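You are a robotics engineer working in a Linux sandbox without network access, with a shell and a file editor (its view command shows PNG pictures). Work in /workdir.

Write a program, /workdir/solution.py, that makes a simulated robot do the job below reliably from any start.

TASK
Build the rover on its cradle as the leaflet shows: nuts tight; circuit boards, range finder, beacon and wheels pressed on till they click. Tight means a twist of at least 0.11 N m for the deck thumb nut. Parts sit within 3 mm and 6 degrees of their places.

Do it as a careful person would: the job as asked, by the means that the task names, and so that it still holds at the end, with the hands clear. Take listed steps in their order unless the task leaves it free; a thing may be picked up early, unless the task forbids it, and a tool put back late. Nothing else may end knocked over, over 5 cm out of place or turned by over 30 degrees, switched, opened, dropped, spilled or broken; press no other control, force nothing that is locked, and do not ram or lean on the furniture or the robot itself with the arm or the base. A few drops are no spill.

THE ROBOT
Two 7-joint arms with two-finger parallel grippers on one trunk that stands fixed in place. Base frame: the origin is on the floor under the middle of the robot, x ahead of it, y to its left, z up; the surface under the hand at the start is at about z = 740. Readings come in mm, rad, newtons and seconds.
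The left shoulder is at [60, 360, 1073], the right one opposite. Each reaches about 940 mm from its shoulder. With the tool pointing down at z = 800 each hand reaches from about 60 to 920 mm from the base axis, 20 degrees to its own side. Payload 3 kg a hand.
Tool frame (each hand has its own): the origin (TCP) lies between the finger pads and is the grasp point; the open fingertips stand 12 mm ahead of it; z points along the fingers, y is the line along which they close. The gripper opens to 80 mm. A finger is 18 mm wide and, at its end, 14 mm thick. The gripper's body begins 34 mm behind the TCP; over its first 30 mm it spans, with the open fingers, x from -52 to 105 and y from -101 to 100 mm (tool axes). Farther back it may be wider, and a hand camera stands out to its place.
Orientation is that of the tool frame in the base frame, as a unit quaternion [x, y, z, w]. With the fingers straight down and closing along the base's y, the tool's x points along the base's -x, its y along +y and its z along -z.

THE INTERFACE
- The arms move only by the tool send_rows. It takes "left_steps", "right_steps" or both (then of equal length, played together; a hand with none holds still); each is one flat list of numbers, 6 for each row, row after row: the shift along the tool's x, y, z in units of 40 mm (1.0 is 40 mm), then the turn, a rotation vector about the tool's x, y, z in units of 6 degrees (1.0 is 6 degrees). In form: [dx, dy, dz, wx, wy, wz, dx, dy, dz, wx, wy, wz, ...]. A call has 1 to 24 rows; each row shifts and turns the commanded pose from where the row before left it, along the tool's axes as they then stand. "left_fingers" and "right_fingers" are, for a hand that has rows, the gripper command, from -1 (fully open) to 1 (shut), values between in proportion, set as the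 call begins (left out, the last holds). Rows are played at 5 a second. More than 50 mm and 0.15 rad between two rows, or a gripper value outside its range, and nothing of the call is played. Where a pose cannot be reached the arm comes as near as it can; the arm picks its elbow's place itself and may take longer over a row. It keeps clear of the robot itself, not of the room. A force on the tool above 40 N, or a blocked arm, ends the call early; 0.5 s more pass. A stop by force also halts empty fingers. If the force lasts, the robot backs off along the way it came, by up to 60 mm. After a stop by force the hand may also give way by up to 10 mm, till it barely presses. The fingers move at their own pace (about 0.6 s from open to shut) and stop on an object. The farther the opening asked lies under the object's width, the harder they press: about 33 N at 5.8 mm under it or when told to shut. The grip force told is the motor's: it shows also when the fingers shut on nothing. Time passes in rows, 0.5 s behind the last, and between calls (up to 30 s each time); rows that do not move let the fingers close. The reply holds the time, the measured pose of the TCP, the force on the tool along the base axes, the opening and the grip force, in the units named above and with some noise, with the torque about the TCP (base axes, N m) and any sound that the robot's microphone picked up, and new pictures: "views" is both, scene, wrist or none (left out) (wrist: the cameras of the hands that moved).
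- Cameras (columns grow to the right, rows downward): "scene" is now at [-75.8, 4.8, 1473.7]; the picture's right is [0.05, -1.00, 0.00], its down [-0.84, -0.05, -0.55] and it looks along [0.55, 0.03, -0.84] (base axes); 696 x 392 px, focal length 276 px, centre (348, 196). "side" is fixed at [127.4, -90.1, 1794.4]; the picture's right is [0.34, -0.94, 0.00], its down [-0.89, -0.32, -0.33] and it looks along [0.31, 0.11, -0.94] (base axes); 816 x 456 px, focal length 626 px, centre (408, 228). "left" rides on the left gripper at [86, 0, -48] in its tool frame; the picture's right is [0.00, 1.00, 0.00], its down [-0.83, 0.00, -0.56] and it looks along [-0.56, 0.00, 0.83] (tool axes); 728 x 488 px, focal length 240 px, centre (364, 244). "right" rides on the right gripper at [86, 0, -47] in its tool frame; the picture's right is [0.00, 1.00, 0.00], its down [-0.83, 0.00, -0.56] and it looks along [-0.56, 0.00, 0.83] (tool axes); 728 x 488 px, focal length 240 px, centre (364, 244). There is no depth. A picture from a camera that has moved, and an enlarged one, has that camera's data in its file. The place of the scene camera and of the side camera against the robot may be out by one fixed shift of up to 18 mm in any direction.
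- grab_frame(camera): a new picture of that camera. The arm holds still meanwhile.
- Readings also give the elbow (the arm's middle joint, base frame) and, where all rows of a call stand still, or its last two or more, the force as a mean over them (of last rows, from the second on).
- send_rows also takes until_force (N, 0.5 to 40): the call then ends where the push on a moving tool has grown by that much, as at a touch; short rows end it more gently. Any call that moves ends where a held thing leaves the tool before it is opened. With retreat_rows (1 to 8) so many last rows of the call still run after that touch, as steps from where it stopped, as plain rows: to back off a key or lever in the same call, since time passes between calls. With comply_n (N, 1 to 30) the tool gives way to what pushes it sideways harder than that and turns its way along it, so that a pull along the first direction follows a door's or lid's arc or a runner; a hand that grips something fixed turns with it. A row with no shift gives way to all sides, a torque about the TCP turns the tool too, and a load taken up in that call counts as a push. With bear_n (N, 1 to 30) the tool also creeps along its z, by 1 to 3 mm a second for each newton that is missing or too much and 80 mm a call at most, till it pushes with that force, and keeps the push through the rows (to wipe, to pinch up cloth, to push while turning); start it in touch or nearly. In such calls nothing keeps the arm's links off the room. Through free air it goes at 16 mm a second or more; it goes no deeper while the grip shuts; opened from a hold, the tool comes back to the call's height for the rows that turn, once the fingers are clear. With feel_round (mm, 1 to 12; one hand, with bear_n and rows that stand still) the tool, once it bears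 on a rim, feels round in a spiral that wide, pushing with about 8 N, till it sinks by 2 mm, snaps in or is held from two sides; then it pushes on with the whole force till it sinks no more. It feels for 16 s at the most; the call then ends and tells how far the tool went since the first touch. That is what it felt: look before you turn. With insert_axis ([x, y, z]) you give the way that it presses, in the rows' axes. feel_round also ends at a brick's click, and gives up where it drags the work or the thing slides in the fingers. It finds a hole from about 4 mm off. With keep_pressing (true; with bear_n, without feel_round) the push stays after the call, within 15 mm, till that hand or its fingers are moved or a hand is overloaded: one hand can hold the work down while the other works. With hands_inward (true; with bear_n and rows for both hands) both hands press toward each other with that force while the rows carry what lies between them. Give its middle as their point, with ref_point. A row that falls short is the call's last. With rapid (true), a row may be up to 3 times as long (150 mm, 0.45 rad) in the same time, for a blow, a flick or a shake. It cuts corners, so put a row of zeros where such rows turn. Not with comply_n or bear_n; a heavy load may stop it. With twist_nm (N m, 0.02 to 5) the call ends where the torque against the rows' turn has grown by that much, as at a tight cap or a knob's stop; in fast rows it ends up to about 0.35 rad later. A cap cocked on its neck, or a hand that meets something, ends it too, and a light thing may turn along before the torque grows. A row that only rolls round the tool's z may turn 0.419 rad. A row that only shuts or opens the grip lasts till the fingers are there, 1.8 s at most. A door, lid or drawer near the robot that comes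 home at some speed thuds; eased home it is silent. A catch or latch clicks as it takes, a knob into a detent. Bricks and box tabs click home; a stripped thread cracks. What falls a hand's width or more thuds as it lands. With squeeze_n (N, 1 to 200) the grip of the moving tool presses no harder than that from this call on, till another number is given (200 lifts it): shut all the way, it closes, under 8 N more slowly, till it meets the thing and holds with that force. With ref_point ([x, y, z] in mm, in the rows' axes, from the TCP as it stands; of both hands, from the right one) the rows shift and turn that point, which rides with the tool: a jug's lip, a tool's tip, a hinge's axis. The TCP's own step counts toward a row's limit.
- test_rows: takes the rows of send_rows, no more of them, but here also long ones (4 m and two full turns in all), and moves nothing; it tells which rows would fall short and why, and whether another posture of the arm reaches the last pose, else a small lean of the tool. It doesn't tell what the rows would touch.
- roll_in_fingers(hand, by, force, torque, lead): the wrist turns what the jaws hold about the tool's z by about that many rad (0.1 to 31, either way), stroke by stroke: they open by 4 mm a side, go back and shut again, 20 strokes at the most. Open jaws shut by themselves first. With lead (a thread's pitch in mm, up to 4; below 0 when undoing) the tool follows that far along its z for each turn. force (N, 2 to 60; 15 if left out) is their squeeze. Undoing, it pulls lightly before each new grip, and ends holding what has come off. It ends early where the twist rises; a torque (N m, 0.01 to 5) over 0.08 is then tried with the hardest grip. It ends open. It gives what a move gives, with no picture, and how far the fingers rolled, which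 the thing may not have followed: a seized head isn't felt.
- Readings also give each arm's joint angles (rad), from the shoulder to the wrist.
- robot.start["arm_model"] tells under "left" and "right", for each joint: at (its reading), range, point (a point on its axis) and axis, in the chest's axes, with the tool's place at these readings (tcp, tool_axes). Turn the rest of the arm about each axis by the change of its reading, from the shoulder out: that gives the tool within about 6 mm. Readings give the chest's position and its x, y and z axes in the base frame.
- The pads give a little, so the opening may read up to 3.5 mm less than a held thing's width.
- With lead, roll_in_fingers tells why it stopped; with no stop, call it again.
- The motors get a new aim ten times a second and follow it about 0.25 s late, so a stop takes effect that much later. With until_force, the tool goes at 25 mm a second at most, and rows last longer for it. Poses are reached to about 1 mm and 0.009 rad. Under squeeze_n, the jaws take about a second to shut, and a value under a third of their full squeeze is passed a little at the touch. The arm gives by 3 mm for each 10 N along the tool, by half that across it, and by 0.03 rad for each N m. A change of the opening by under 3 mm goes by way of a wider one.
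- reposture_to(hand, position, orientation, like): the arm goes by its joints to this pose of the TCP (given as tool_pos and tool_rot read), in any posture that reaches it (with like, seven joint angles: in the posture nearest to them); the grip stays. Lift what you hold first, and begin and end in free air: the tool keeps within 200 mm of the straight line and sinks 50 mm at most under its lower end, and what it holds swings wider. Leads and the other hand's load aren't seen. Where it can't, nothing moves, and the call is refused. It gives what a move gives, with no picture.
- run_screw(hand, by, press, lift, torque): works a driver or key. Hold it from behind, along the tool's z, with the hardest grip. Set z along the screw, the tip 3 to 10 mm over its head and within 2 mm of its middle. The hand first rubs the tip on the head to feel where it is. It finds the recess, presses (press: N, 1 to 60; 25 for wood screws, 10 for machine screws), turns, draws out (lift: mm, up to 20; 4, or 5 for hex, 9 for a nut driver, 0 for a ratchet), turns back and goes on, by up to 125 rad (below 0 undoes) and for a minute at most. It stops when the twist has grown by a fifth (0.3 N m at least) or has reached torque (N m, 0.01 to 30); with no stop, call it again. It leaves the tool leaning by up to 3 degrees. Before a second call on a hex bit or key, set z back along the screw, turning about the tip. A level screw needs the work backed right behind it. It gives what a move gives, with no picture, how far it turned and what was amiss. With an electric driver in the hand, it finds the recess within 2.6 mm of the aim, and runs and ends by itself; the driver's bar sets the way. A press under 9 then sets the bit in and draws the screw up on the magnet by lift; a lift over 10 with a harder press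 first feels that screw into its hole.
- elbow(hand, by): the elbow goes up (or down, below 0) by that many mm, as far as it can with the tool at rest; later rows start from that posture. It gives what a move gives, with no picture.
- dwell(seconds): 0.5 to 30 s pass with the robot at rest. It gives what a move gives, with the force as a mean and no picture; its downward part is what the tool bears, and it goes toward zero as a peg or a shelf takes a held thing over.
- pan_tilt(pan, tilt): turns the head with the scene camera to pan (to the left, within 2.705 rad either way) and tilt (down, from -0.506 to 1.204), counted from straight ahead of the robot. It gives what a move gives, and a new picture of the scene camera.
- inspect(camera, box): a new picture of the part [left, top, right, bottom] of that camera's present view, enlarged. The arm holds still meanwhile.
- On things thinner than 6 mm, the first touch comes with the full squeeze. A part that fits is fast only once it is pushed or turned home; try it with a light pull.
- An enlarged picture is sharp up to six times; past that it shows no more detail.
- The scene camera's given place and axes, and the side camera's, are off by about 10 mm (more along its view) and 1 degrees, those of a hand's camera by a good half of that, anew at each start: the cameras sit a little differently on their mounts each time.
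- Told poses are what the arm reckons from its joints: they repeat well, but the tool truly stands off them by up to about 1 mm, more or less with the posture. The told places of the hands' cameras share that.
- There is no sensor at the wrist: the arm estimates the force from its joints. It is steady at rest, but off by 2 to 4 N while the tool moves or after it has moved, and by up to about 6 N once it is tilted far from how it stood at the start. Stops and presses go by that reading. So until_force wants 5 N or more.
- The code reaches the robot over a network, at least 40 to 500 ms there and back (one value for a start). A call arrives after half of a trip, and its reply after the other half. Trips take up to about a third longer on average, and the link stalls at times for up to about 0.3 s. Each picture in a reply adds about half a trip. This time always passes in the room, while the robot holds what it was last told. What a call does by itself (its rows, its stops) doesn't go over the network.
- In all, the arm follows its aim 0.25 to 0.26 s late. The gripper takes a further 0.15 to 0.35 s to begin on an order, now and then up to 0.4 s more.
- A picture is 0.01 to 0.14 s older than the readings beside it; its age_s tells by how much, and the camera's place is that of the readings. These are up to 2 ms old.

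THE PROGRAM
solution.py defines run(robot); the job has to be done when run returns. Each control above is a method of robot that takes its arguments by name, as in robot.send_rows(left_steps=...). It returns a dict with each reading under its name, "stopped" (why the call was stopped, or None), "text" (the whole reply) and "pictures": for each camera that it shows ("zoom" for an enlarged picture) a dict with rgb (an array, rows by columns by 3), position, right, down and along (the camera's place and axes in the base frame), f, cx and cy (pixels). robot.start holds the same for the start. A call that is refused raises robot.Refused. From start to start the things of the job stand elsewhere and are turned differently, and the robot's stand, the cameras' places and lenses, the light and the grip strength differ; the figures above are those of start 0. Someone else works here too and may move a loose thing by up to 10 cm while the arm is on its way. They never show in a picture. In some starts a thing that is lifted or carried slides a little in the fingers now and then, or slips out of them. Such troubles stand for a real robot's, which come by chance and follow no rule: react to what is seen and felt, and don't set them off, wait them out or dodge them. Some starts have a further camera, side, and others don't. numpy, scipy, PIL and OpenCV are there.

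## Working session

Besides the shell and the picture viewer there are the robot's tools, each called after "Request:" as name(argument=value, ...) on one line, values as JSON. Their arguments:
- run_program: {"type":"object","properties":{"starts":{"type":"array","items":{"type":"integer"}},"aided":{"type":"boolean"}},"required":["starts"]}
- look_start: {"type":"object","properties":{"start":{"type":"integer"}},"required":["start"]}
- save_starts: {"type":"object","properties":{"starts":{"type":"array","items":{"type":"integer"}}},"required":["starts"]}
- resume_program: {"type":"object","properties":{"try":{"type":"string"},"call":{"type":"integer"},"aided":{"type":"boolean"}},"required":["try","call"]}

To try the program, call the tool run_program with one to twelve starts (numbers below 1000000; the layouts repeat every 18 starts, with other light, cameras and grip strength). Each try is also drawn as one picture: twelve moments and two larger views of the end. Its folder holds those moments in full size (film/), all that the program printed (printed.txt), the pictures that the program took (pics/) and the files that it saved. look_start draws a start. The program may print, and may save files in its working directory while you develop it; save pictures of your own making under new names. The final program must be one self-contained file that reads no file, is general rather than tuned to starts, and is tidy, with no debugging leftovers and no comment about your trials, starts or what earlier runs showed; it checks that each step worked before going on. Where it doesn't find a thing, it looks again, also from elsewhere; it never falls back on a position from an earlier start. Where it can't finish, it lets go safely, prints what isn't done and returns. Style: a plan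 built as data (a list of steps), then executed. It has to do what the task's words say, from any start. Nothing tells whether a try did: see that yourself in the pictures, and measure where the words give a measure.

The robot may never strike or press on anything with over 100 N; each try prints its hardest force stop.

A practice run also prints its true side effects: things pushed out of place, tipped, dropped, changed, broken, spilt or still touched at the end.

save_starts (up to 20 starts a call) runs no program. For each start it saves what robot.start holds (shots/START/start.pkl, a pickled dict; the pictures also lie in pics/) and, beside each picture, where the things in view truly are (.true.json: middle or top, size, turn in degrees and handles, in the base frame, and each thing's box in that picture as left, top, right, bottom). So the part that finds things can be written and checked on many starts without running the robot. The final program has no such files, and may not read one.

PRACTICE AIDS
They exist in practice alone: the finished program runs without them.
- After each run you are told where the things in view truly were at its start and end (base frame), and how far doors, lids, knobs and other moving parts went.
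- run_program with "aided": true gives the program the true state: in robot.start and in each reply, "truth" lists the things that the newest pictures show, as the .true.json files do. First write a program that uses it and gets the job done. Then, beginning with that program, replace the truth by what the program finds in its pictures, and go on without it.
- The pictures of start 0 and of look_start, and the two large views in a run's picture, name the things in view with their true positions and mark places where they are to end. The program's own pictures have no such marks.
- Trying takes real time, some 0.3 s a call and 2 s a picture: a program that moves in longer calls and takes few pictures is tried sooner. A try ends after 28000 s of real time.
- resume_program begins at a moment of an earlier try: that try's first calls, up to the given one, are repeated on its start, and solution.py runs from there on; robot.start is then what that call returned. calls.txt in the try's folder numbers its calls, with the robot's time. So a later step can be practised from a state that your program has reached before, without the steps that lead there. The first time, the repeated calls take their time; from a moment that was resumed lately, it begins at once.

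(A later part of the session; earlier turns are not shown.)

```bash
cd /workdir; cat src/c_parts.py src/d_find.py
```

```text
# ----------------------------------------------------------------------------
# The kit and the hand. Parts are drawn as they stand in the finished rover:
# x to its rear, z up, the origin in the middle of the underside.
# ----------------------------------------------------------------------------

SIDES = (1, -1)
POSTS = [(76, 40), (76, -40), (-76, 40), (-76, -40)]


def pocket(x, y, height):
    """The four chamfered walls of a pocket on the chassis."""
    (x0, x1), (y0, y1) = sorted(x), sorted(y)

    def ring(inset):
        return np.array([(x0 + inset, y0 + inset), (x1 - inset, y0 + inset),
                         (x1 - inset, y1 - inset), (x0 + inset, y1 - inset)])

    return [loft("black", [([ring(0)[k - 1], ring(0)[k], ring(wall)[k], ring(wall)[k - 1]], z)
                           for wall, z in ((3, 0), (3, height - 2.5), (1.9, height))], 2) for k in range(4)]


def can(material, x, radius, half_width):
    """A length of the motor's round body with its two flats."""
    arc = np.linspace(-1, 1, 7) * np.arcsin(half_width / radius)
    outline = radius * np.array([(np.cos(t), np.sin(t)) for t in np.r_[arc + np.pi / 2, arc - np.pi / 2]])
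    return loft(material, [(outline, end) for end in x], 0)


CHASSIS = Shape(
    [block("black", (-88, 88), (-53, 53), (-3.6, 0), radius=6.5)]
    + pocket((-59.5, -14.5), (-38.5, 38.5), 6)
    + [wall for s in SIDES for wall in pocket((-5.5, 66.5), (27 * s, 53 * s), 7)]
    + [rod("metal", post, [(0, 2.4), (28.7, 2.4), (31, 1.5)], sides=12) for post in POSTS])

BATTERY = Shape([
    block("blue", (-19, 19), (-35, 35), (0, 19), radius=4, bevel=2),
    block("white", (-13, 13), (-28, 28), (18.9, 19.05))])

MOTOR = Shape([
    block("yellow", (-4.5, 32), (-9.5, 9.5), (-11, 11), radius=1, bevel=0.9),
    can("yellow", (-12.5, -4), 11, 7.85), can("metal", (-27.6, -12.5), 10.5, 7.5), can("black", (-31.6, -27.6), 10.5, 7.5),
    rod("white", (0, 20.5), [(9.5, 3.5), (15.5, 3.5)], axis=1, sides=16),
    rod("white", (0, 20.5), [(15.5, 2.7), (22.7, 2.7), (23.5, 2)], axis=1, sides=16)])

SPACER = Shape([
    rod("white", (0, 0), [(-11, 5.5), (11, 5.5)]),
    rod("black", (0, 0), [(-11.05, 2.7), (11.05, 2.7)], sides=16)])

DECK = Shape(
    [block("orange", (-88, 88), (-53, 53), (0, 3), radius=6.3),
     block("black", (-24, 24), (-18, 18), (3, 13)),
     rod("black", (66, 0), [(3, 8), (11, 8)]),
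     block("black", (-74, -58), (-8, 8), (3, 11))]
    + [rod("hole", post, [(2.9, 2.75), (3.02, 2.75)], sides=12) for post in POSTS])

NUT = Shape([
    rod("black", (0, 0), [(0, 6), (3, 6)]),
    rod("black", (0, 0), [(3, 9.4), (12, 9.4)]),
    rod("hole", (0, 0), [(-0.03, 2.7), (12.03, 2.7)], sides=16)])

CONTROLLER = Shape(
    [block("metal", (-35, 35), (-28, 28), (0, 7.6)),
     block("blue", (-34.2, 34.2), (-27, 27), (7.6, 9.3)),
     block("metal", (19.1, 35), (3.1, 14.8), (9.3, 16.7)),
     block("black", (21.5, 34.5), (-15.1, -7), (9.3, 16.8)),
     block("black", (-14, 9.8), (-8, 0), (9.3, 10.8))]
    + [block("black", (-25.9, 17.8), (22.2 * s, 26.6 * s), (9.3, 17.7)) for s in SIDES])

SHIELD = Shape(
    [block("red", (-31, 31), (-27, 27), (6, 7.6)),
     block("green", (-29.7, -22.3), (-15.4, 15.4), (7.6, 16.8))]
    + [block("black", (-21, 21), (22.1 * s, 26.9 * s), (7.6, 16)) for s in SIDES]
    + [block("black", (-9.5, 9.5), (5.5 * s, 12.5 * s), (7.6, 9.2)) for s in SIDES])

FINDER = Shape(
    [block("blue", (-4, 4), (-4, 4), (0, 7)),
     block("blue", (-8, 8), (-10.8, 10.8), (7, 11)),
     block("blue", (4, 8), (-24, 24), (11, 41), axis=0, radius=0.6, bevel=0.5),
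     block("black", (1, 2.5), (-22.6, 22.6), (18.8, 39.3))]
    + [rod("metal", (13 * s, 29), [(-11, 8), (1, 8)], axis=0) for s in SIDES]
    + [rod("black", (13 * s, 29), [(-11.05, 6.3), (-10, 6.3)], axis=0, sides=16) for s in SIDES])

BEACON = Shape([
    rod("black", (0, 0), [(0, 4), (7, 4)], sides=12),
    rod("black", (0, 0), [(7, 11), (13, 11)]),
    rod("green", (0, 0), [(13, 9.8)] + [(25.2 + 9.8 * np.sin(t), 9.8 * np.cos(t)) for t in np.radians(range(0, 81, 16))])])

WHEEL = Shape([
    rod("black", (0, 0), [(-9, 28.3), (-7.8, 29.6), (7.8, 29.6), (9, 28.3)], sides=32),
    rod("yellow", (0, 0), [(-9.05, 23), (9.05, 23)], sides=32)])

BOARD_TOP, MAT_TOP = -28.0, -36.0
TABLE = Shape([
    block("wood", (-200, 120), (-340, 340), (MAT_TOP, BOARD_TOP), radius=8),
    block("mat", (-225, 320), (-690, 640), (MAT_TOP - 2, MAT_TOP))])
FIXTURES = Shape(placed(shift(z=BOARD_TOP), (
    [block("wood", (-161, -143), (35, 54), (0, 12)), rod("wood", (-152, -45), [(0, 9), (12, 9)], sides=12)]
    + [rod("wood", (-145, y), [(0, 2), (8, 2)], sides=8) for y in (162, 208, 254, 300)]
    + [block("wood", (x - 3, x + 3), (219, 305), (0, 10)) for x in (-40, 60)]
    + [block("wood", x, (53 * s, 57 * s), (0, 28)) for x in ((-35, -14), (4, 19)) for s in SIDES]
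    + [block("wood", (-92, 92), (-42, 42), (0, 24.4))]
    + [block("wood", (42, 78), (150 * s + 9.5 * t, 150 * s + 13.5 * t), (0, 9.4)) for s in SIDES for t in SIDES]
    + [block("wood", (60 + 18 * t, 60 + 24 * t), (137 * s, 163 * s), (0, 5)) for s in SIDES for t in SIDES])))
CLOTHS = Shape([
    rod("shade", centre, [(MAT_TOP, radius), (MAT_TOP + 25, radius - 10), (MAT_TOP + 50, radius - 45)], sides=12)
    for centre, radius in (((140, 500), 108), ((340, 490), 115), ((180, -465), 88), ((155, -590), 100))])
ROOM = Shape([
    block("shade", (540, 640), (-850, 800), (MAT_TOP, 900)), block("shade", (-400, 640), (-850, -675), (MAT_TOP, 900)),
    block("shade", (-240, 640), (640, 800), (MAT_TOP, 200)), block("wood", (-240, 640), (-850, 800), (-80, MAT_TOP))])
LEAFLET = Shape([loft("shade", [([(-x, -210), (x, -210), (x, 210), (-x, 210)], z) for x, z in ((151, 0), (1, 263))], 2)])


def finger_solids():
    pad = [(-4.7, -8.7), (9.2, -8.7), (11.4, -7.7), (12.4, -5.5), (12.4, 5.5), (11.4, 7.7), (9.2, 8.7), (-4.7, 8.7)]

    def section(half, y0, y1):
        return [(-half, y0), (half, y0), (half, y1), (-half, y1)]

    return [loft("black", [(pad, 0), (pad, 9.5)], 1),
            loft("metal", [(pad, 9.5), (pad, 14.4)], 1),
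            loft("metal", [(section(10.5, 17.8, 25.3), -22.5), (section(8.7, 8.1, 15.8), -4.7)], 2),
            block("metal", (-10.5, 10.5), (11.6, 25.3), (-40, -22.5))]


FINGER = Shape(finger_solids())
PALM = Shape([loft("white", [([(-x, -103), (x, -103), (x, 103), (-x, 103)], z) for x, z in ((32, -112), (21, -36))], 2)])
HAND = Shape(
    PALM.solids
    + [block("black", (-52, -28), (-17, 17), (-84, -45)),
       block("black", (20, 80), (-6, 6), (-98, -68)),
       block("white", (-35, 75), (-100, 100), (-150, -108)),
       rod("white", (0, 0), [(-270, 55), (-112, 50)], sides=8)]
    + placed(shift(90, 0, -66) @ turn(Y, -34), [block("black", (-16, 16), (-16, 16), (-15, 15))]))
MOUNT = frame((85.7, 0, -47.5), Rotation.from_euler("xyz", (-34.2, 0, 90), degrees=True).as_matrix())


def finger_poses(opening):
    return [turn(Z, angle) @ shift(y=opening / 2) for angle in (0, 180)]


# ----------------------------------------------------------------------------
# Finding things
# ----------------------------------------------------------------------------

UPRIGHT, HALF_TURN, UPSIDE_DOWN = np.eye(4), turn(Z, 180), turn(X, 180)
ANY, HALF, ONE = range(0, 360, 15), range(0, 180, 15), [0]


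class Kind:
    """A sort of part.

    lies: the ways it may rest, each with the headings to try. twin: a turn that is easily mistaken, and mark: points
    that are darker than their twins. holds: where it may be gripped, as (frame with the fingers closing along y and
    coming down its z, width, how far the TCP may stay above it). spins: the turns that leave it the same. slack: from
    how many degrees it rocks back into a lie when it is let go.
    """

    def __init__(self, name, count, shape, colour, lies, holds=(), spins=(UPRIGHT,), twin=None, mark=None, slack=0, least_merit=0.22):
        self.name, self.count, self.shape, self.colour = name, count, shape, MATERIALS.index(colour)
        self.holds, self.spins, self.twin, self.mark = holds, np.array(spins), twin, mark
        self.slack, self.least_merit = slack, least_merit
        self.lies = [[self.resting(turn(Z, yaw) @ lie) for yaw in yaws] for lie, yaws in lies]
        telling = np.vstack([rings.reshape(-1, 3) for material, rings in shape.solids if material == colour])
        self.spot_centre = (telling.min(0) + telling.max(0)) / 2
        self.spot_radius = np.prod(np.sort(np.ptp(telling, axis=0))[1:]) ** 0.5 / 2
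        self.round, self.skin = len(spins) > 2, shape.skin(6.0)

    def resting(self, lie):
        return shift(z=-moved(lie, self.shape.corners)[:, 2].min()) @ lie

    def aligned(self, pose, model):
        """The same placing, spun to be most like the model pose."""
        poses = pose @ self.spins
        pose = poses[(poses[:, :3, :3] * model[:3, :3]).sum((1, 2)).argmax()]
        if self.round:
            pose = pose @ turn(Z, np.degrees(twist_between(pose, model)[3:] @ pose[:3, 2]))
        return pose


ROUND = [turn(Z, yaw) for yaw in ANY]
ACROSS = turn(Z, 90)
FRAME = Kind("chassis", 1, CHASSIS, "black", [(UPRIGHT, range(-30, 31, 10))])
KINDS = {kind.name: kind for kind in (
    Kind("deck", 1, DECK, "orange", [(UPRIGHT, range(0, 180, 10))], twin=HALF_TURN,
         holds=[(shift(z=8), 36, [8.6]), (shift(z=8) @ ACROSS, 48, [8.6])]),
    Kind("wheel", 2, WHEEL, "black", [(turn(X, 90), HALF), (UPRIGHT, ONE)], spins=ROUND,
         holds=[(turn(Y, 90), 59, [3])]),
    Kind("shield", 1, SHIELD, "red", [(UPRIGHT, ANY)], holds=[(shift(z=12), 54, [7.6, 10.5, 12.5]), (shift(z=7) @ ACROSS, 62, [7.5, 10])]),
    Kind("battery", 1, BATTERY, "blue", [(UPRIGHT, HALF)], twin=HALF_TURN,
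         mark=np.insert(lattice(np.arange(4, 8.1), np.arange(-14, 14.1, 0.5)), 2, 19, axis=2),
         holds=[(shift(z=12) @ ACROSS, 38, [8.5, 11]), (shift(z=12), 70, [8.5, 11])]),
    Kind("controller", 1, CONTROLLER, "blue", [(UPRIGHT, ANY)], twin=HALF_TURN,
         holds=[(shift(-3, 0, 6), 56, [8.2, 10.5]), (shift(z=6) @ ACROSS, 70, [8.2, 10.5])]),
    Kind("motor", 2, MOTOR, "yellow", [(turn(X, roll), ANY) for roll in (0, 90, 180)],
         holds=[(side @ shift(5, 0, 2), 19, [8.4, 11]) for side in (UPRIGHT, UPSIDE_DOWN)]
         + [(side @ ACROSS, 63.6, [6]) for side in (UPRIGHT, UPSIDE_DOWN)]),
    Kind("beacon", 1, BEACON, "green", [(UPRIGHT, ONE), (turn(Y, 93), ANY)], spins=ROUND, holds=[(shift(z=10), 22, [8, 11])]),
    Kind("finder", 1, FINDER, "blue", [(turn(Y, pitch), ANY) for pitch in (0, 90, -85)],
         holds=[(shift(-1.5, 0, 29) @ ACROSS, 19, [2, 8]), (shift(6, 0, 26), 48, [3, 9, 16]), (shift(-5, 0, 29), 42, [8, 12, 14])]),
    Kind("nut", 4, NUT, "black", [(UPRIGHT, ONE), (UPSIDE_DOWN, ONE), (turn(Y, 90), range(0, 360, 30))], spins=ROUND,
         holds=[(shift(z=7.5), 19, [7.5, 10.5, 12.5]), (shift(z=6) @ turn(X, 90), 12, [6, 9])], slack=18, least_merit=0.35),
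    Kind("spacer", 4, SPACER, "white", [(UPRIGHT, ONE), (turn(Y, 90), HALF)], spins=ROUND + [UPSIDE_DOWN @ spin for spin in ROUND],
         holds=[(UPRIGHT, 11, [11, 8.6, 13, 17]), (turn(X, 90), 22, [8.6])], least_merit=0.33))}


def stencil(view, shape, pose, pixels):
    """Weights by pixel and material that reward the shape's colours inside its outline and punish them round it."""
    material = shape.looks(view.cast(shape, pose, pixels.reshape(-1, 2))[1], pose).reshape(pixels.shape[:2])
    inside = material[..., None] == np.arange(len(MATERIALS))
    areas = inside.sum((0, 1))
    shares = np.sqrt(areas) / max(np.sqrt(areas).sum(), 1)
    ring = cv2.dilate((material >= 0).astype(np.uint8), np.ones((5, 5), np.uint8)) & (material < 0)
    return (inside * shares / areas.clip(1) - ring[..., None] * shares / max(ring.sum(), 1)).astype(np.float32)


def evidence(view, pixels, covered):
    """Above zero where the pixels look like each material; zero where nothing can be told."""
    known = view.inside(pixels) & (sample(covered, pixels) == 0)
    return (view.likeness(pixels) - 0.4).astype(np.float32) * known[..., None]


def patch(view, shape, pose, rim=0):
    """A square lattice of pixels that takes in the shape."""
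    steps = np.arange(-14 - rim, 15 + rim) * shape.radius / view.pixel_size(moved(pose, shape.middle)) / 12
    return view.project(moved(pose, shape.middle)) + lattice(steps, steps)


def colour_match(view, shape, pose, covered):
    pixels = patch(view, shape, pose)
    return (stencil(view, shape, pose, pixels) * evidence(view, pixels, covered)).sum()


def spots(view, kind, ground, covered):
    """The pixels at which the kind's colour gathers in a spot of its size; ground is an even lattice of points."""
    pixels = view.project(ground)
    seen = view.inside(pixels)
    if not seen.any():
        return []
    window = np.ix_(seen.any(1), seen.any(0))
    pixels, blur = pixels[window], 0.6 * kind.spot_radius / np.linalg.norm(ground[0, 1] - ground[0, 0])
    colour = view.likeness(pixels, kind.colour) * seen[window] * (sample(covered, pixels) == 0)
    near, far = (cv2.GaussianBlur(colour, (0, 0), blur * k, borderType=cv2.BORDER_CONSTANT) for k in (1, 2))
    height = near - far
    peaks = np.argwhere((height > 0.04) & (height == cv2.dilate(height, np.ones((int(blur) * 2 + 1,) * 2, np.uint8))))
    return [pixels[i, j] for i, j in sorted(peaks, key=lambda at: -height[tuple(at)])[:kind.count + 4]]


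def slid(view, shape, pose, covered, steps=4):
    """The pose shifted level to where the colours suit it best, with that score."""
    pixels = patch(view, shape, pose, steps)
    weights, seen = stencil(view, shape, pose, pixels[steps:-steps, steps:-steps]), evidence(view, pixels, covered)
    scores = sum(cv2.matchTemplate(seen[..., m], weights[..., m], cv2.TM_CCORR) for m in {0, *weights.nonzero()[2]})
    i, j = np.unravel_index(scores.argmax(), scores.shape)
    here, there = view.at_height(pixels[[steps + 14, i + 14], [steps + 14, j + 14]], moved(pose, shape.middle)[2])
    return scores[i, j], shift(*(there - here)) @ pose


def search(view, kind, ground, floor, leeway):
    """Where things of a kind are in the view, as a list of (merit, pose).

    floor gives the height of the surface under a point, and leeway how far a pose may stray from lying flat on it.
    """
    covered, shape, found = view.covered(), kind.shape, []
    for pixel in spots(view, kind, ground, covered):
        options = []
        for lies in kind.lies:
            scored = []
            for lie in lies:
                spot = moved(lie, kind.spot_centre)
                level = floor(view.at_height(pixel, floor(ground.mean((0, 1))) + spot[2]))
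                scored.append(slid(view, shape, shift(*(view.at_height(pixel, level + spot[2]) - spot)) @ lie, covered))
            options += sorted(scored, key=lambda option: -option[0])[:2]
        least = max(0.1, 0.7 * max(score for score, _ in options))
        poses, rated = [pose for score, pose in options if score > least], []
        for pose in poses + [pose @ kind.twin for pose in poses[:1] if kind.twin is not None]:
            pose, _, support = fit([(view, shape)], pose, leeway(shape, pose), 2 + shape.radius / 10)
            rated.append((support * colour_match(view, shape, pose, covered).clip(0) ** 0.5, pose))
        if rated:
            merit, pose = max(rated, key=lambda option: option[0])
            if kind.mark is not None:
                pose = min(pose, pose @ kind.twin, key=lambda way: sample(view.tones, view.project(moved(way, kind.mark))).mean())
            found.append((merit, pose))
    return found


def settled(kind, pose):
    """The pose without a tilt that is too slight to be real; a round part is spun to have its y axis level."""
    if tilt(pose) < (5 if kind.round else 2):
        axis = Z * np.sign(pose[2, 2])
        across = unit(np.cross(axis, pose[:3, 0]))
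    elif kind.round:
        axis = pose[:3, 2]
        across = unit(np.cross(Z, axis))
    else:
        return pose
    return frame(pose[:3, 3], np.c_[np.cross(across, axis), across, axis])


class Thing:
    """A part at its latest known pose."""

    def __init__(self, kind, pose):
        self.kind, self.shape, self.pose = kind, kind.shape, pose

    @property
    def centre(self):
        return moved(self.pose, self.shape.middle)

    @property
    def corners(self):
        return moved(self.pose, self.shape.corners)


class Scene:
    """The bench, the rover's parts by name, and the loose parts, as far as they are known."""

    def __init__(self, chassis):
        self.bench, self.leaflet = chassis, chassis @ shift(305, -15, MAT_TOP)
        self.rover, self.loose = {"chassis": Thing(FRAME, chassis)}, []

    def ground(self, step=2.0, near=None, within=0.0):
        """A lattice of points just over the table: all of it, or round a point."""
        low, high = np.array([(-255.0, -680.0), (200.0, 630.0)])
        if near is not None:
            low, high = np.clip(moved(inverse(self.bench), near)[:2] + [[-within], [within]], low, high)
        xs, ys = (np.arange(a, b + 2 * step, step) for a, b in zip(low, high))
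        return moved(self.bench, np.insert(lattice(xs, ys), 2, BOARD_TOP + 10, axis=2))

    def past_board(self, point):
        """How far the point lies outside the board's outline (below zero: inside)."""
        return (np.abs(moved(inverse(self.bench), point)[..., :2] + (40, 0)) - (160, 340)).max(-1)

    def floor(self, point):
        return self.bench[2, 3] + (BOARD_TOP if self.past_board(point) < 0 else MAT_TOP)

    def leeway(self, shape, pose):
        """Small parts lie flat, unless at the board's edge; large ones may lean on anything."""
        flat = shape.radius < 20 and abs(self.past_board(moved(pose, shape.middle))) > 14
        return doubt(6, 0.7, 3, 10) if flat else doubt(6, 4, 8, 10)

    def settle(self, thing):
        """Corrects a loose thing's pose for what must be so: it lies on the table, not in it."""
        thing.pose = settled(thing.kind, thing.pose)
        points = moved(thing.pose, thing.kind.skin)
        floors = self.bench[2, 3] + np.where(self.past_board(points) < -3, BOARD_TOP, MAT_TOP)
        thing.pose = shift(z=np.clip((floors - points[:, 2]).max(), 0, 4)) @ thing.pose

    def standing(self, without=()):
        """What stands about, as (shape, pose)."""
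        return [(CLOTHS, self.bench), (LEAFLET, self.leaflet)] + [
            (thing.shape, thing.pose) for thing in [*self.rover.values(), *self.loose] if thing not in without]

    def spot(self, views, kind, ground, without=()):
        """The likely things of a kind in the views, other than the known ones, best first, as (merit, pose)."""
        found, new = [], []
        for view in views:
            view.hiders = view.hand + self.standing(without)
            found += search(view, kind, ground, self.floor, self.leeway)
        for merit, pose in sorted(found, key=lambda option: -option[0]):
            centre = moved(pose, kind.shape.middle)
            if merit > kind.least_merit and moved(inverse(self.bench), centre)[0] > -240 and all(
                    np.linalg.norm(centre - moved(other, kind.shape.middle)) > 0.8 * kind.shape.radius for _, other in new):
                new.append((merit, pose))
        return new

    def refit(self, views, thing, covariance, reach, expected=None):
        """Draws a thing's pose to the views, and gives the share of its edges that they bear out."""
        for view in views:
            view.hiders = view.hand + self.standing([thing])
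        thing.pose, _, support = fit([(view, thing.shape) for view in views], thing.pose, covariance, reach, expected)
        return support

    def refit_rover(self, views, covariance, reach):
        """Draws the rover to the views as one piece."""
        parts, old = list(self.rover.values()), self.rover["chassis"].pose
        whole = Shape([solid for part in parts for solid in placed(inverse(old) @ part.pose, part.shape.solids)])
        for view in views:
            view.hiders = view.hand + self.standing(parts)
        new, _, support = fit([(view, whole) for view in views], old, covariance, reach)
        for part in parts:
            part.pose = new @ inverse(old) @ part.pose
        return support
```

```bash
cd /workdir; cat src/e_arm.py src/f_plan.py
```

```text
# ----------------------------------------------------------------------------
# The arms
# ----------------------------------------------------------------------------

class Trouble(Exception):
    """A step did not go as it should."""


class Link:
    """The robot, with its latest readings."""

    def __init__(self, robot):
        self.robot, self.readings = robot, dict(robot.start)

    def call(self, control, **arguments):
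        try:
            reply = getattr(self.robot, control)(**arguments)
        except self.robot.Refused as refusal:
            raise Trouble(f"{control} was refused: {refusal}") from None
        self.readings.update(reply)
        return reply


def pointing_down(place, yaw=0.0, lean=0.0):
    """A tool pose with the fingers down; a lean above zero raises the camera's side."""
    return shift(*place) @ turn(Z, yaw) @ turn(Y, 180 + lean)


class Arm:
    ROW_SHIFT, ROW_TURN = 40.0, np.radians(6)

    def __init__(self, link, name, side):
        self.link, self.name, self.side = link, name, side
        start = link.readings
        model = start["arm_model"][name]
        chest = frame(start["chest position"], np.array(start["chest axes"]).T)
        self.rest, self.limits = np.array(model["at"]), np.array(model["range"]).T
        self.pivots, self.axes = moved(chest, model["point"]), unit(np.array(model["axis"]) @ chest[:3, :3].T)
        self.flange = chest @ frame(model["tcp"], Rotation.from_matrix(np.array(model["tool_axes"]).T).as_matrix())
        self.lens = start["pictures"][name]
        self.mount, self.light = MOUNT, np.zeros(3)
        self.home = pointing_down((400, 400 * side, 1180), -25 * side)

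    def reading(self, what):
        return self.link.readings[f"{self.name}_{what}"]

    @property
    def pose(self):
        return frame(self.reading("tool_pos"), Rotation.from_quat(self.reading("tool_rot")).as_matrix())

    @property
    def joints(self):
        return np.array(self.reading("joint angles"))

    @property
    def opening(self):
        return self.reading("gripper_width")

    def forward(self, joints):
        """For rows of joint angles: the tool poses, and each joint's place and axis."""
        chain = np.tile(np.eye(4), (len(joints), 1, 1))
        places, axes = [], []
        for pivot, axis, angle in zip(self.pivots, self.axes, (joints - self.rest).T):
            places.append(chain[:, :3, :3] @ pivot + chain[:, :3, 3])
            axes.append(chain[:, :3, :3] @ axis)
            chain[:, :3, :3] = chain[:, :3, :3] @ Rotation.from_rotvec(np.outer(angle, axis)).as_matrix()
            chain[:, :3, 3] = places[-1] - chain[:, :3, :3] @ pivot
        return chain @ self.flange, np.stack(places, 1), np.stack(axes, 1)

    def solve(self, poses, near=None):
        """Joint angles with the elbow up for each tool pose, and a strain (infinite where out of reach)."""
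        poses = np.reshape(poses, (-1, 4, 4))
        low, high = self.limits + [[0.1, 0.1, 0.1, 0.4, 0.1, 0.25, 0.1], [-0.1] * 7]
        if near is None:
            joints = np.tile([0, 0.3, 0, 2.0, 0, 0.9, 0], (len(poses), 1))
            outward = poses[:, :3, 3] - 200 * poses[:, :3, 2] - self.pivots[0]
            joints[:, 0] = self.axes[0, 2] * np.arctan2(outward[:, 1], outward[:, 0])
            tools, _, axes = self.forward(joints)
            have, want = tools[:, :3, 1], poses[:, :3, 1]
            roll = np.arctan2((np.cross(have, want) * axes[:, 6]).sum(1), (have * want).sum(1))
            middle = (low[6] + high[6]) / 2
            joints[:, 6] = (roll - middle + np.pi) % (2 * np.pi) - np.pi + middle
        else:
            joints = np.array(np.broadcast_to(near, (len(poses), 7)))
        for settle in np.arange(20) >= 14:
            tools, places, axes = self.forward(joints)
            miss = np.c_[(poses - tools)[:, :3, 3] / 300,
                         Rotation.from_matrix(poses[:, :3, :3] @ tools[:, :3, :3].transpose(0, 2, 1)).as_rotvec()]
            slopes = np.concatenate([np.cross(axes, tools[:, None, :3, 3] - places) / 300, axes], 2)
            normal, pull = slopes @ slopes.transpose(0, 2, 1) + 1e-3 * np.eye(7), slopes @ miss[..., None]
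            normal[:, 2, 2] += 0.01
            pull[:, 2, 0] -= 0.0 if settle else 0.01 * joints[:, 2]
            step = np.linalg.solve(normal, pull)[..., 0]
            joints = np.clip(joints + step / np.maximum(1, 2 * np.abs(step).max(1, keepdims=True)), low, high)
        room = np.minimum(joints - low, high - joints)
        strain = ((1 - room / [0.3, 0.3, 0.3, 0.3, 0.3, 0.4, 0.6]).clip(0) ** 2).sum(1) + joints[:, 2] ** 2 + 0.3 * joints[:, 4] ** 2
        return joints, np.where((np.linalg.norm(miss, axis=1) < 0.004) & (np.abs(joints[:, 2]) < 0.6), strain, np.inf)

    def swing(self, pose, joints):
        """Goes through free air by the joints."""
        return self.link.call("reposture_to", hand=self.name, position=pose[:3, 3].tolist(), like=joints.tolist(),
                              orientation=Rotation.from_matrix(pose[:3, :3]).as_quat().tolist())

    def rows(self, rows, opening=None, **options):
        if opening is not None:
            options[self.name + "_fingers"] = float(np.clip(1 - opening / 40, -1, 1))
        return self.link.call("send_rows", **{self.name + "_steps": np.ravel(rows).tolist()}, **options)

    def glide(self, pose, stride=25.0, **options):
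        """Goes straight to the pose, by so many mm a row at the most."""
        twist = twist_between(self.pose, pose)
        count = int(np.clip(np.ceil(max(np.linalg.norm(twist[:3]) / stride, np.linalg.norm(twist[3:]) / 0.1)), 1, 24))
        axes = [nudged(self.pose, twist * i / count)[:3, :3] for i in range(count)]
        return self.rows([np.r_[twist[:3] @ a / self.ROW_SHIFT, twist[3:] @ a / self.ROW_TURN] / count for a in axes], **options)

    def jaws(self, opening, **options):
        return self.rows(np.zeros(6), opening, **options)

    def bear(self, way, force, seconds, **options):
        """Pushes along a direction of the base frame."""
        return self.rows(np.zeros((round(5 * seconds), 6)), bear_n=force, insert_axis=(way @ self.pose[:3, :3]).tolist(), **options)

    def look(self, points=None, rim=0.0):
        """A picture from the hand's camera: all of it, or enlarged to the points and so many mm round them."""
        if points is None:
            picture = self.link.call("grab_frame", camera=self.name)["pictures"][self.name]
        else:
            whole = np.array(self.lens["rgb"].shape[1::-1])
            local = moved(inverse(self.pose @ self.mount), np.reshape(points, (-1, 3)))
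            scale = self.lens["f"] / local[:, 2:].clip(10)
            low, high = (end((self.lens["cx"], self.lens["cy"]) + scale * (local[:, :2] + sign * rim), axis=0).clip(0, whole)
                         for end, sign in ((np.min, -1), (np.max, 1)))
            half = whole / 2 * max(((high - low) / whole).max(), 1 / 6)
            middle = np.clip((low + high) / 2, half, whole - half)
            box = np.round(np.r_[middle - half, middle + half]).astype(int).tolist()
            picture = self.link.call("inspect", camera=self.name, box=box)["pictures"]["zoom"]
        axes = Rotation.from_matrix(np.array([picture[k] for k in ("right", "down", "along")]).T).as_matrix()
        tool = frame(self.reading("tool_pos"), axes @ MOUNT[:3, :3].T)
        return View(picture, tool, self.mount, self.opening)


# ----------------------------------------------------------------------------
# Choosing grips and paths
# ----------------------------------------------------------------------------


def leading_points(shape, fine, coarse, limit):
    """Points on a part of the hand: close together ahead of a limit along the tool, wider apart behind it."""
    ahead, behind = shape.skin(fine), shape.skin(coarse)
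    return np.vstack([ahead[ahead[:, 2] > limit], behind[behind[:, 2] <= limit]])


FINGER_POINTS, HAND_POINTS = leading_points(FINGER, 2.5, 5, 6), leading_points(HAND, 9, 22, -85)
PAD = np.array([(x, z) for x in range(-8, 9) for z in np.arange(-4.5, 12) if abs(x) + z < 18.5])
PICK_SPARE, RELEASE_SPARE = 7.0, 5.0
LEANS = range(-100, 101, 5)


def finger_points(*openings):
    return np.vstack([moved(pose, FINGER_POINTS) for opening in openings for pose in finger_poses(min(opening, 80))])


def raised(tool, by):
    """The tool pose moved upward, as far as that is possible without pushing along the line on which the fingers close."""
    across = tool[..., :3, 1]
    higher = tool.copy()
    higher[..., :3, 3] += by * unit(Z - across * across[..., 2:])
    return higher


class Relief:
    """The heights on the bench, mm by mm, in layers that are widened by ever greater margins."""

    def __init__(self, scene, without=()):
        self.corner, self.size = scene.bench[:2, 3] - (400, 800), np.array([1000, 1600])
        heights, self.layers, widened = np.zeros(self.size, np.float32), {}, 0
        for shape, pose in [(shape, scene.bench) for shape in (ROOM, TABLE, FIXTURES)] + scene.standing(without):
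            self.paint(heights, shape, shift(*-self.corner) @ pose)
        for margin in (1, 3, 6, 13):
            heights = cv2.dilate(heights, cv2.getStructuringElement(cv2.MORPH_ELLIPSE, (2 * (margin - widened) + 1,) * 2))
            self.layers[margin], widened = heights, margin

    def paint(self, heights, shape, pose):
        normals = shape.normals @ pose[:3, :3].T
        planes = np.c_[normals, shape.offsets + normals @ pose[:3, 3]]
        for hull, (a, b) in zip(shape.hulls, shape.spans):
            points = moved(pose, hull)
            cells = points[:, :2].round().astype(np.int32)
            low, high = cells.min(0).clip(0, self.size - 1), cells.max(0).clip(0, self.size - 1) + 1
            x, y = np.ogrid[low[0]:high[0], low[1]:high[1]]
            top = np.full(high - low, points[:, 2].max(), np.float32)
            for nx, ny, nz, offset in planes[a:b][planes[a:b, 2] > 0.1]:
                np.minimum(top, (offset - nx * x - ny * y) / nz, out=top)
            inside = cv2.fillConvexPoly(np.zeros(top.shape, np.uint8), cv2.convexHull((cells - low)[:, ::-1].copy()), 1)
            area = heights[low[0]:high[0], low[1]:high[1]]
            np.maximum(area, top * inside, out=area)

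    def headroom(self, points, *margins):
        """For sets of points and each margin: how far the lowest stays above whatever comes that near sideways."""
        i, j = ((points[..., k] - self.corner[k] + 0.5).astype(np.int32).clip(0, self.size[k] - 1) for k in (0, 1))
        cells = i * self.size[1] + j
        return np.array([(points[..., 2] - self.layers[margin].take(cells)).min(-1) for margin in margins])

    def crowding(self, tools, openings):
        """How tightly the hand sits among things at each tool pose; infinite where it would touch."""
        close, near, wide = self.headroom(carried(tools, finger_points(*openings)), 1, 3, 6)
        hand, easy, roomy = self.headroom(carried(tools, HAND_POINTS), 3, 6, 13)
        cost = 0.3 * (2 - close).clip(0) + 0.8 * (near < 0.6) + 0.3 * (wide < 0.6) + 0.2 * (6 - easy).clip(0, 10) + 0.4 * (roomy < 10)
        return np.where((close > 0.6) & (hand > 2), cost, np.inf)

    def clearance(self, arm, start, end, load):
        """The least headroom of the hand and its load at each stage of a move from joint angles to joint angles."""
        tools = arm.forward(np.linspace(start, end, 8 + int(25 * np.abs(end - start).max())))[0]
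        tools[:, :3, 3] += (arm.pose - arm.forward(arm.joints[None])[0][0])[:3, 3]
        return self.headroom(carried(tools, np.vstack([HAND_POINTS[::2], finger_points(arm.opening)[::6], load])), 13)[0]


class Move:
    """A way to carry a part: the arm, the tool's pose on the part, and the part's pose and the joints at both ends."""

    def __init__(self, arm, grip, width, poses, joints):
        self.arm, self.planned, self.grip, self.width, self.direct = arm, grip, grip, width, False
        (self.start, self.goal), (self.start_joints, self.goal_joints) = poses, joints


def slant(tools):
    """The cost of tool poses that do not point straight down."""
    lean, roll = np.degrees(np.arccos(-tools[..., 2, 2].clip(-1, 1))), np.abs(tools[..., 2, 1])
    return np.where((lean < 56) & (roll < 0.55), lean / 40 + lean.clip(0, 4) / 30 + 2 * roll, np.inf)


def grip_holds(shape, grip, width):
    """Whether both pads bear on a stretch of the part while the rest of the hand stays off it."""
    hand = moved(grip, HAND_POINTS)
    hand = hand[np.linalg.norm(hand - shape.middle, axis=1) < shape.radius + 4]
    pads = [moved(grip, np.insert(PAD, 1, side * (width / 2 - 1.5), axis=1)) for side in SIDES]
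    return (shape.distance(hand).min(initial=9) > 3 and shape.distance(moved(grip, finger_points(width + 1.6))).min() > 0
            and all((shape.distance(pad) < 0).sum() >= 12 for pad in pads))


def stances(arms, relief, tools, widths, spare):
    """For each arm: the cost of each tool pose (by grip and spin) and the joint angles there."""
    costs = slant(tools)
    costs[costs > costs.min(1, keepdims=True) + 0.6] = np.inf
    for cost, poses, width in zip(costs, tools, widths):
        some = np.isfinite(cost)
        cost[some] += relief.crowding(poses[some], (width, width + spare))
    for arm in arms:
        wrists = tools[..., :3, 3] - 200 * tools[..., :3, 2] - arm.pivots[0]
        some = np.isfinite(costs) & (np.linalg.norm(wrists, axis=-1) < 830)
        total, joints = np.full(costs.shape, np.inf), np.zeros(costs.shape + (7,))
        if some.any():
            joints[some], strain = arm.solve(tools[some])
            total[some] = costs[some] + strain + 0.5 * arm.solve(raised(tools[some], 60), joints[some])[1]
        yield total + (-arm.side * tools[..., 1, 3] / 250).clip(0) ** 2, joints


def choose_move(arms, relief, thing, goals, leans, dislike=0.0):
    """The easiest way to bring the thing to one of the goal poses, or None; each goal may come with a cost."""
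    kind = thing.kind
    starts = thing.pose @ kind.spins
    extra, grips, widths = map(np.array, zip(*[
        (0.08 * abs(depth - depths[0]) + 0.15 * (width != kind.holds[0][1]), hold @ flip @ turn(Y, 180 + lean) @ shift(z=-depth), width)
        for hold, width, depths in kind.holds for flip, lean, depth in itertools.product((UPRIGHT, HALF_TURN), leans, depths)]))
    takes, leaves = starts @ grips[:, None], goals @ grips[:, None]
    least = extra + slant(takes).min(1) + slant(leaves).min(1)
    order, best, move = list(np.argsort(least)), np.inf, None
    while order and least[order[0]] + 0.8 < best:
        batch, order = [g for g in order[:8] if least[g] < np.inf and grip_holds(kind.shape, grips[g], widths[g])], order[8:]
        for arm, (taking, first) in zip(arms, stances(arms, relief, takes[batch], widths[batch], PICK_SPARE)):
            taking += extra[batch, None] + 0.4 * np.abs(first - arm.joints).max(-1).clip(0, 1)
            hopeful = taking.min(1) < best
            chosen, taking, first = np.array(batch, int)[hopeful], taking[hopeful], first[hopeful]
            (leaving, last), = stances([arm], relief, leaves[chosen], widths[chosen], RELEASE_SPARE)
            total = taking[..., None] + (leaving + dislike)[:, None] + 0.08 * np.abs(first[:, :, None, 6] - last[:, None, :, 6])
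            if total.min(initial=np.inf) < best:
                g, i, j = np.unravel_index(total.argmin(), total.shape)
                best = total[g, i, j]
                move = Move(arm, grips[chosen[g]], widths[chosen[g]], (starts[i], goals[j]), (first[g, i], last[g, j]))
    return move


def free_spots(relief, scene, thing, arm):
    """Empty places on the board, well apart, each with a cost for tall neighbours and for being awkward to the arm."""
    spots = moved(scene.bench, np.insert(lattice(np.arange(-180, 101, 10), np.arange(-320, 321, 10)), 2, BOARD_TOP, axis=2))
    spots = spots[scene.past_board(spots) < -thing.shape.radius - 10]
    cells = tuple((spots[:, :2] - relief.corner).astype(int).T)
    room, elbow_room = (cv2.distanceTransform((relief.layers[1] < spots[0, 2] + height).astype(np.uint8), cv2.DIST_L2, 5)[cells]
                        for height in (1, 27))
    costs = (((np.linalg.norm(spots[:, :2] - arm.pivots[0, :2], axis=1) - 520) / 200) ** 2
             + (130 - elbow_room).clip(0) / 40 + (thing.shape.radius + 40 - room).clip(0) / 20)
    chosen = []
    for i in np.argsort(costs):
        if room[i] > thing.shape.radius + 15 and all(np.linalg.norm(spots[i] - spots[j]) > 90 for j in chosen):
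            chosen.append(i)
    return spots[chosen[:8]], costs[chosen[:8]]
```

```bash
cd /workdir; cat src/g_job.py
```

```text
# ----------------------------------------------------------------------------
# The job
# ----------------------------------------------------------------------------

class Step:
    """One part of the leaflet.

    The part goes to its seat on its base, along the way given in the seat's axes; it first meets the base so many mm
    (depth) before it is home, and is then laid in, pressed on or screwed down.
    """

    def __init__(self, name, kind, base, seat, depth, finish, way=-Z):
        self.name, self.kind, self.base = name, KINDS[kind], base
        self.seat, self.depth, self.finish, self.way = seat, depth, finish, way


CORNERS = dict(zip(("rear left", "rear right", "front left", "front right"), POSTS))
PLAN = [
    Step("battery", "battery", "chassis", shift(-37, 0, 0), 6, "lay"),
    Step("left motor", "motor", "chassis", shift(30.5, 40, 11), 7, "lay"),
    Step("right motor", "motor", "chassis", shift(30.5, -40, 11) @ UPSIDE_DOWN, 7, "lay", way=Z),
    *[Step(f"{corner} spacer", "spacer", "chassis", shift(*post, 11), 31, "lay") for corner, post in CORNERS.items()],
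    Step("deck", "deck", "chassis", shift(z=22), 9, "lay"),
    *[Step(f"{corner} nut", "nut", "deck", shift(*post, 3), 6, "screw") for corner, post in CORNERS.items()],
    Step("controller", "controller", "deck", shift(z=8), 5, "press"),
    Step("shield", "shield", "controller", shift(-4, 0, 11.7), 6, "press"),
    Step("beacon", "beacon", "deck", shift(66, 0, 4), 7, "press"),
    Step("range finder", "finder", "deck", shift(-66, 0, 4), 7, "press"),
    *[Step(f"{side} wheel", "wheel", f"{side} motor", shift(20.5, 24.5, 0) @ turn(X, -90), 8, "press") for side in ("left", "right")]]


class Lookout:
    """Moves the arms through free air, and finds out where things are."""

    def __init__(self, robot):
        self.link = Link(robot)
        self.arms = [Arm(self.link, "left", 1), Arm(self.link, "right", -1)]
        self.scene, self.held, self.move = None, None, None

    def look(self, arm, points=None, rim=0.0):
        view = arm.look(points, rim)
        centre = view.at_height(view.size / 2, self.scene.bench[2, 3] + BOARD_TOP)
        width = view.pixel_size(centre) * view.size[0]
        arm.light = view.sort_colours(self.scene.ground(width / 60, centre, width), arm.light)
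        return view

    def travel(self, arm, pose, near=None):
        """Takes the hand to a pose by the shortest route that clears everything; the other hand goes out of the way."""
        for other in self.arms:
            if other is not arm and gap(other.pose, other.home)[0] > 30:
                self.route(other, other.home)
        self.route(arm, pose, near)

    def route(self, arm, pose, near=None):
        relief = Relief(self.scene, [self.held])
        load = moved(inverse(self.move.grip), self.held.kind.skin) if self.held else np.zeros((0, 3))
        (end,), (strain,) = arm.solve(pose, near)
        if not np.isfinite(strain):
            raise Trouble("a place is out of reach")
        here, there = (arm.pose, arm.joints), (pose, end)
        home = (arm.home, arm.solve(arm.home)[0][0])

        def above(stop, by):
            higher = shift(z=by) @ stop[0]
            higher[:2, 3] -= 0.25 * max(by - 60, 0) * unit(higher[:2, 3] - arm.pivots[0, :2])
            (joints,), (strain,) = arm.solve(higher, stop[1])
            return [(higher, joints)] if by and np.isfinite(strain) else []

        for via, (up, down) in itertools.product(([], [home]), ((0, 0), (50, 0), (0, 50), (50, 50), (130, 0), (0, 130), (130, 130))):
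            stops = [here] + above(here, up) + via + above(there, down) + [there]
            room = np.concatenate([relief.clearance(arm, a[1], b[1], load) for a, b in zip(stops, stops[1:])])
            if (room > np.minimum(20, np.where(np.arange(len(room)) < len(room) / 2, room[0], room[-1]) - 1)).all():
                break
        else:
            raise Trouble("no way is clear")
        for stop in stops[1:]:
            self.felt(arm.swing(*stop))

    def felt(self, reply):
        if reply["stopped"]:
            raise Trouble(reply["stopped"])

    def calibrate(self, arm):
        for _ in range(3):
            views = []
            for opening in (12, 80):
                arm.jaws(opening)
                views.append(arm.look(arm.pose[:3, 3], 55))
            mount, support = calibrate(views[::-1])
            if support > 0.35:
                arm.mount = mount
                return
        raise Trouble(f"the {arm.name} camera does not show the fingers")

    def find_bench(self):
        """Finds the chassis and the leaflet from high above."""
        views, found = [], []
        for arm in self.arms:
            self.felt(arm.swing(arm.home, arm.solve(arm.home)[0][0]))
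            self.calibrate(arm)
        level = 776.0
        ground = np.insert(lattice(np.arange(200, 950, 4.0), np.arange(-600, 600, 4.0)), 2, level, axis=2)
        for arm in self.arms:
            views.append(arm.look())
            arm.light = views[-1].sort_colours(ground[::3, ::3] + MAT_TOP * Z, arm.light)
            found += search(views[-1], FRAME, ground, lambda point: level - 4, lambda shape, pose: doubt(15, 8, 0.3, 8))
        merit, pose = max(found, key=lambda option: option[0], default=(0, None))
        if merit < 0.25:
            raise Trouble("the chassis is not in sight")
        self.scene = scene = Scene(settled(FRAME, pose))
        scene.leaflet = fit([(view, LEAFLET) for view in views], scene.leaflet, doubt(20, 0.5, 0.1, 3), 40)[0]
        return views

    def survey(self, kinds, offset=(0, 0, 0)):
        """Looks over the whole bench with both hands, and adds the missing things of these kinds to the scene."""
        scene, views, close = self.scene, [], []
        for arm in self.arms:
            station = pointing_down((0, 0, 0), 90 * arm.side, 20)
            station[:3, 3] = moved(scene.bench, np.add((-30, 225, 370), offset) * (1, arm.side, 1)) - (station @ MOUNT)[:3, 3]
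            self.travel(arm, station)
            arm.jaws(80)
            close.append(self.look(arm, scene.bench[:3, 3], 85))
            views += [self.look(arm, moved(scene.bench, (x, y * arm.side, -30)), 160) for y in (110, 370) for x in (-140, 100)]
        if len(scene.rover) == 1:
            scene.refit_rover(close, doubt(15, 10, 0.05, 3), 16)
            scene.bench = settled(FRAME, scene.rover["chassis"].pose)
            scene.leaflet[2, 3] = scene.bench[2, 3] + MAT_TOP
            scene.leaflet = fit([(view, LEAFLET) for view in views], scene.leaflet, doubt(20, 0.5, 0.1, 3), 16)[0]
        for kind in kinds:
            known = sum(thing.kind is kind for thing in [*scene.rover.values(), *scene.loose])
            scene.loose += [Thing(kind, pose) for _, pose in scene.spot(views, kind, scene.ground())[:kind.count - known]]


class Builder(Lookout):
    """Carries the plan out."""

    def seat(self, step):
        return self.scene.rover[step.base].pose @ step.seat

    def choose(self, step):
        """The loose part to move next, and its move: one for this step if any can be gripped, else one in its way."""
        scene = self.scene
        for offset in ((0, 0, 0), (-70, 40, -40), (50, -60, -20)):
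            if not any(thing.kind is step.kind for thing in scene.loose):
                self.survey([step.kind], offset)
        wanted = sorted((thing for thing in scene.loose if thing.kind is step.kind),
                        key=lambda thing: np.linalg.norm(thing.centre - self.seat(step)[:3, 3]))
        if not wanted:
            raise Trouble("the part is not to be found")
        others = sorted((np.linalg.norm(thing.centre - wanted[0].centre) - thing.shape.radius, i)
                        for i, thing in enumerate(scene.loose) if thing not in wanted and thing.kind.name != "wheel")
        for thing in wanted + [scene.loose[i] for distance, i in others if distance < 70]:
            move = self.plan(step, thing)
            if move:
                return thing, move
        raise Trouble("no grip is within reach")

    def plan(self, step, thing):
        """A move of the thing to the step's seat or, failing that, to a better place on the board."""
        self.scene.settle(thing)
        kind, relief, seat = thing.kind, Relief(self.scene, [thing]), self.seat(step)
        if kind.name == "wheel":
            thing.pose = max(thing.pose, thing.pose @ UPSIDE_DOWN, key=lambda pose: pose[:3, 2] @ seat[:3, 2])
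        screwed = step.finish == "screw"
        if kind is step.kind and (not screwed or thing.pose[2, 2] > 0.985):
            move = choose_move(self.arms, relief, thing, seat @ kind.spins, [0] if screwed else LEANS)
            if move:
                move.direct = True
                return move
        spots, costs = free_spots(relief, self.scene, thing, self.arms[int(seat[1, 3] < 0)])
        up = seat[2, :3] if kind is step.kind else thing.pose[2, :3]
        for lie, slack in itertools.product(sorted((lies[0] for lies in kind.lies), key=lambda lie: -lie[2, :3] @ up), sorted({0, kind.slack})):
            ways = [kind.resting(turn(Z, yaw) @ turn(Y, slack) @ lie) for yaw in range(0, 360, 45)]
            goals = np.array([shift(*spot) @ way for spot in spots for way in ways])
            move = choose_move(self.arms, relief, thing, goals, LEANS, np.repeat(costs, len(ways)))
            if move:
                return move
        return None

    def hover(self, arm, tool, joints, height=110.0):
        """The highest pose over the tool pose, up to that height, that the arm reaches."""
        poses = np.array([raised(tool, by) for by in np.linspace(height, 55, 5)])
        return poses[np.isfinite(arm.solve(poses, joints)[1]).argmax()]

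    def refind(self, arm, thing):
        """Looks for the thing where it should be, then round about. Gives the view; a thing that is gone is forgotten."""
        scene, radius = self.scene, thing.shape.radius
        for within in (12 + radius / 4, 130):
            view = self.look(arm, thing.centre, 0.9 * radius + max(within, 35))
            found = scene.spot([view], thing.kind, scene.ground(1.5, thing.centre, within + radius), [thing])
            if found:
                thing.pose = min((pose for _, pose in found), key=lambda pose: gap(pose, thing.pose)[0])
                return view
        scene.loose.remove(thing)
        raise Trouble("the part is not where it was")

    def pick(self, step, thing, move):
        """Takes hold of the thing; the move is chosen anew once the thing is seen from near."""
        scene = self.scene
        if move.direct and thing.shape.radius > 35 and step.kind.name in ("deck", "controller", "shield"):
            self.travel(move.arm, self.hover(move.arm, move.goal @ move.grip, move.goal_joints, 70), move.goal_joints)
            move.arm.jaws(80)
            self.sight(step, [self.look(move.arm, scene.rover[step.base].corners, 15)])
        for _ in range(4):
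            arm, joints = move.arm, move.start_joints
            self.travel(arm, self.hover(arm, move.start @ move.grip, joints), joints)
            arm.jaws(80)
            first = self.refind(arm, thing)
            move = self.plan(step, thing)
            if not move:
                raise Trouble("no grip is within reach")
            aside, askew = gap(arm.pose, raised(move.start @ move.grip, 85))
            if move.arm is arm and aside < 45 and askew < 20 and np.abs(move.start_joints - joints).max() < 0.6:
                break
        else:
            raise Trouble("the part does not stay put")
        self.felt(arm.glide(raised(move.start @ move.grip, 40), opening=min(move.width + 24, 80)))
        second = self.look(arm, thing.corners, 12)
        if scene.refit([first, second], thing, scene.leeway(thing.shape, thing.pose), 3) < 0.3:
            raise Trouble("the part has moved")
        scene.settle(thing)
        tool = thing.kind.aligned(thing.pose, move.start) @ move.grip
        self.felt(arm.glide(raised(tool, 22), opening=move.width + PICK_SPARE))
        if arm.glide(tool, until_force=8)["stopped"]:
            if gap(arm.pose, tool)[0] > 3.5:
                arm.glide(raised(tool, 40))
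                raise Trouble("the fingers came down on something")
            arm.glide(raised(arm.pose, 1))
        arm.jaws(0)
        if not -7 < arm.opening - move.width < 2:
            arm.jaws(move.width + PICK_SPARE)
            arm.glide(raised(tool, 40))
            raise Trouble("the grip missed")
        thing.pose = thing.kind.aligned(thing.pose, move.start)
        move.grip = inverse(thing.pose) @ arm.pose
        self.held, self.move = thing, move
        self.squared()
        self.felt(arm.glide(raised(arm.pose, 60)))

    def squared(self):
        """Closing fingers centre the part and turn it square to themselves."""
        move = self.move
        part, planned = inverse(move.grip), inverse(move.planned)
        twist = twist_between(part, planned)
        middle = moved(move.planned, (0, 0, 8))
        square = nudged(part, twist * [0, 0, 0, 1, 0, 1])
        square[:3, 3] += moved(part, middle) - moved(square, middle)
        square[1, 3] -= moved(square, middle)[1]
        move.grip = inverse(square)

    def sight(self, step, views):
        """Brings the rover's pose, and above all that of the step's base, in line with the views."""
        if self.scene.refit_rover(views, doubt(2, 1.5, 0.3, 0.6), 4) < 0.25:
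            raise Trouble("the rover is not as expected")
        self.scene.refit(views, self.scene.rover[step.base], doubt(0.4, 0.2, 0.2, 0.3), 1.2)

    def check_grip(self, view):
        """Measures how the part sits in the fingers."""
        move, thing = self.move, self.held
        thing.pose = view.tool @ inverse(move.grip)
        support = self.scene.refit([view], thing, doubt((0.7, 0.3), 1.0, (1, 3), 1, view.tool[:3, :3]), 4)
        if support < 0.3:
            raise Trouble("the part does not sit right in the fingers")
        move.grip = inverse(thing.pose) @ view.tool

    def tool_at(self, step, short):
        """The tool pose that holds the part so many mm short of its seat."""
        seat = self.seat(step)
        return shift(*-short * seat[:3, :3] @ step.way) @ step.kind.aligned(seat, self.move.goal) @ self.move.grip

    def short(self, step):
        """How far the held part is from its seat, along its way."""
        seat = self.seat(step)
        return (seat - self.move.arm.pose @ inverse(self.move.grip))[:3, 3] @ seat[:3, :3] @ step.way

    def insert(self, step):
        move, arm, thing = self.move, self.move.arm, self.held
        way = self.seat(step)[:3, :3] @ step.way
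        self.travel(arm, raised(self.tool_at(step, step.depth + 5), 45), move.goal_joints)
        views = []
        for tool in (lambda: raised(self.tool_at(step, step.depth + 5), 35), lambda: self.tool_at(step, step.depth + 7)):
            self.felt(arm.glide(tool()))
            thing.pose = arm.pose @ inverse(move.grip)
            views.append(self.look(arm, np.vstack([thing.corners, moved(self.seat(step), thing.shape.corners)]), 22))
            self.check_grip(views[-1])
            views[-1].hand = views[-1].hand + [(thing.shape, thing.pose)]
            self.sight(step, views)
        self.felt(arm.glide(self.tool_at(step, step.depth + 3.5)))
        self.felt(arm.glide(self.tool_at(step, step.depth + 1.5)))
        arm.glide(self.tool_at(step, -3), 2.0, until_force=8)
        if self.short(step) > 1.5 and step.finish == "lay":
            arm.bear(way, 10, 1, feel_round=3)
        if step.finish == "press":
            arm.bear(way, 28, 3)
        if step.finish == "screw":
            arm.link.call("roll_in_fingers", hand=arm.name, by=31, force=20, torque=0.16, lead=0.8)
        self.short(step)
        thing.pose = arm.pose @ inverse(move.grip) if step.finish != "screw" else self.seat(step)
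        self.release()
        view = self.look(arm, thing.corners, 25)
        self.sight(step, [view])
        seat = step.kind.aligned(self.seat(step), thing.pose)
        support = self.scene.refit([view], thing, doubt(0.6, 3, 2, 2), 4, seat)
        aside, askew = gap(thing.pose, step.kind.aligned(seat, thing.pose))
        if support < 0.25 or aside > 1.8 or askew > 4:
            raise Trouble("the part is not home")
        self.scene.loose.remove(thing)
        self.scene.rover[step.name] = thing

    def release(self):
        arm = self.move.arm
        arm.jaws(self.move.width + RELEASE_SPARE)
        self.held = None
        arm.glide(raised(arm.pose, 45))

    def set_down(self):
        move, arm, thing = self.move, self.move.arm, self.held
        self.travel(arm, raised(move.goal @ move.grip, 55), move.goal_joints)
        self.felt(arm.glide(raised(move.goal @ move.grip, 20)))
        thing.pose = arm.pose @ inverse(move.grip)
        self.check_grip(self.look(arm, thing.corners, 12))
        arm.glide(shift(z=-4) @ move.goal @ move.grip, 2.0, until_force=6)
        thing.pose = arm.pose @ inverse(move.grip)
        self.release()

    def fit_part(self, step):
        for _ in range(4):
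            self.pick(step, *self.choose(step))
            if self.move.direct:
                return self.insert(step)
            self.set_down()
        raise Trouble("the part could not be brought to its place")


def run(robot):
    builder = Builder(robot)
    builder.find_bench()
    builder.survey(KINDS.values())
    for step in PLAN:
        builder.fit_part(step)
    builder.travel(builder.arms[0], builder.arms[0].home)
```

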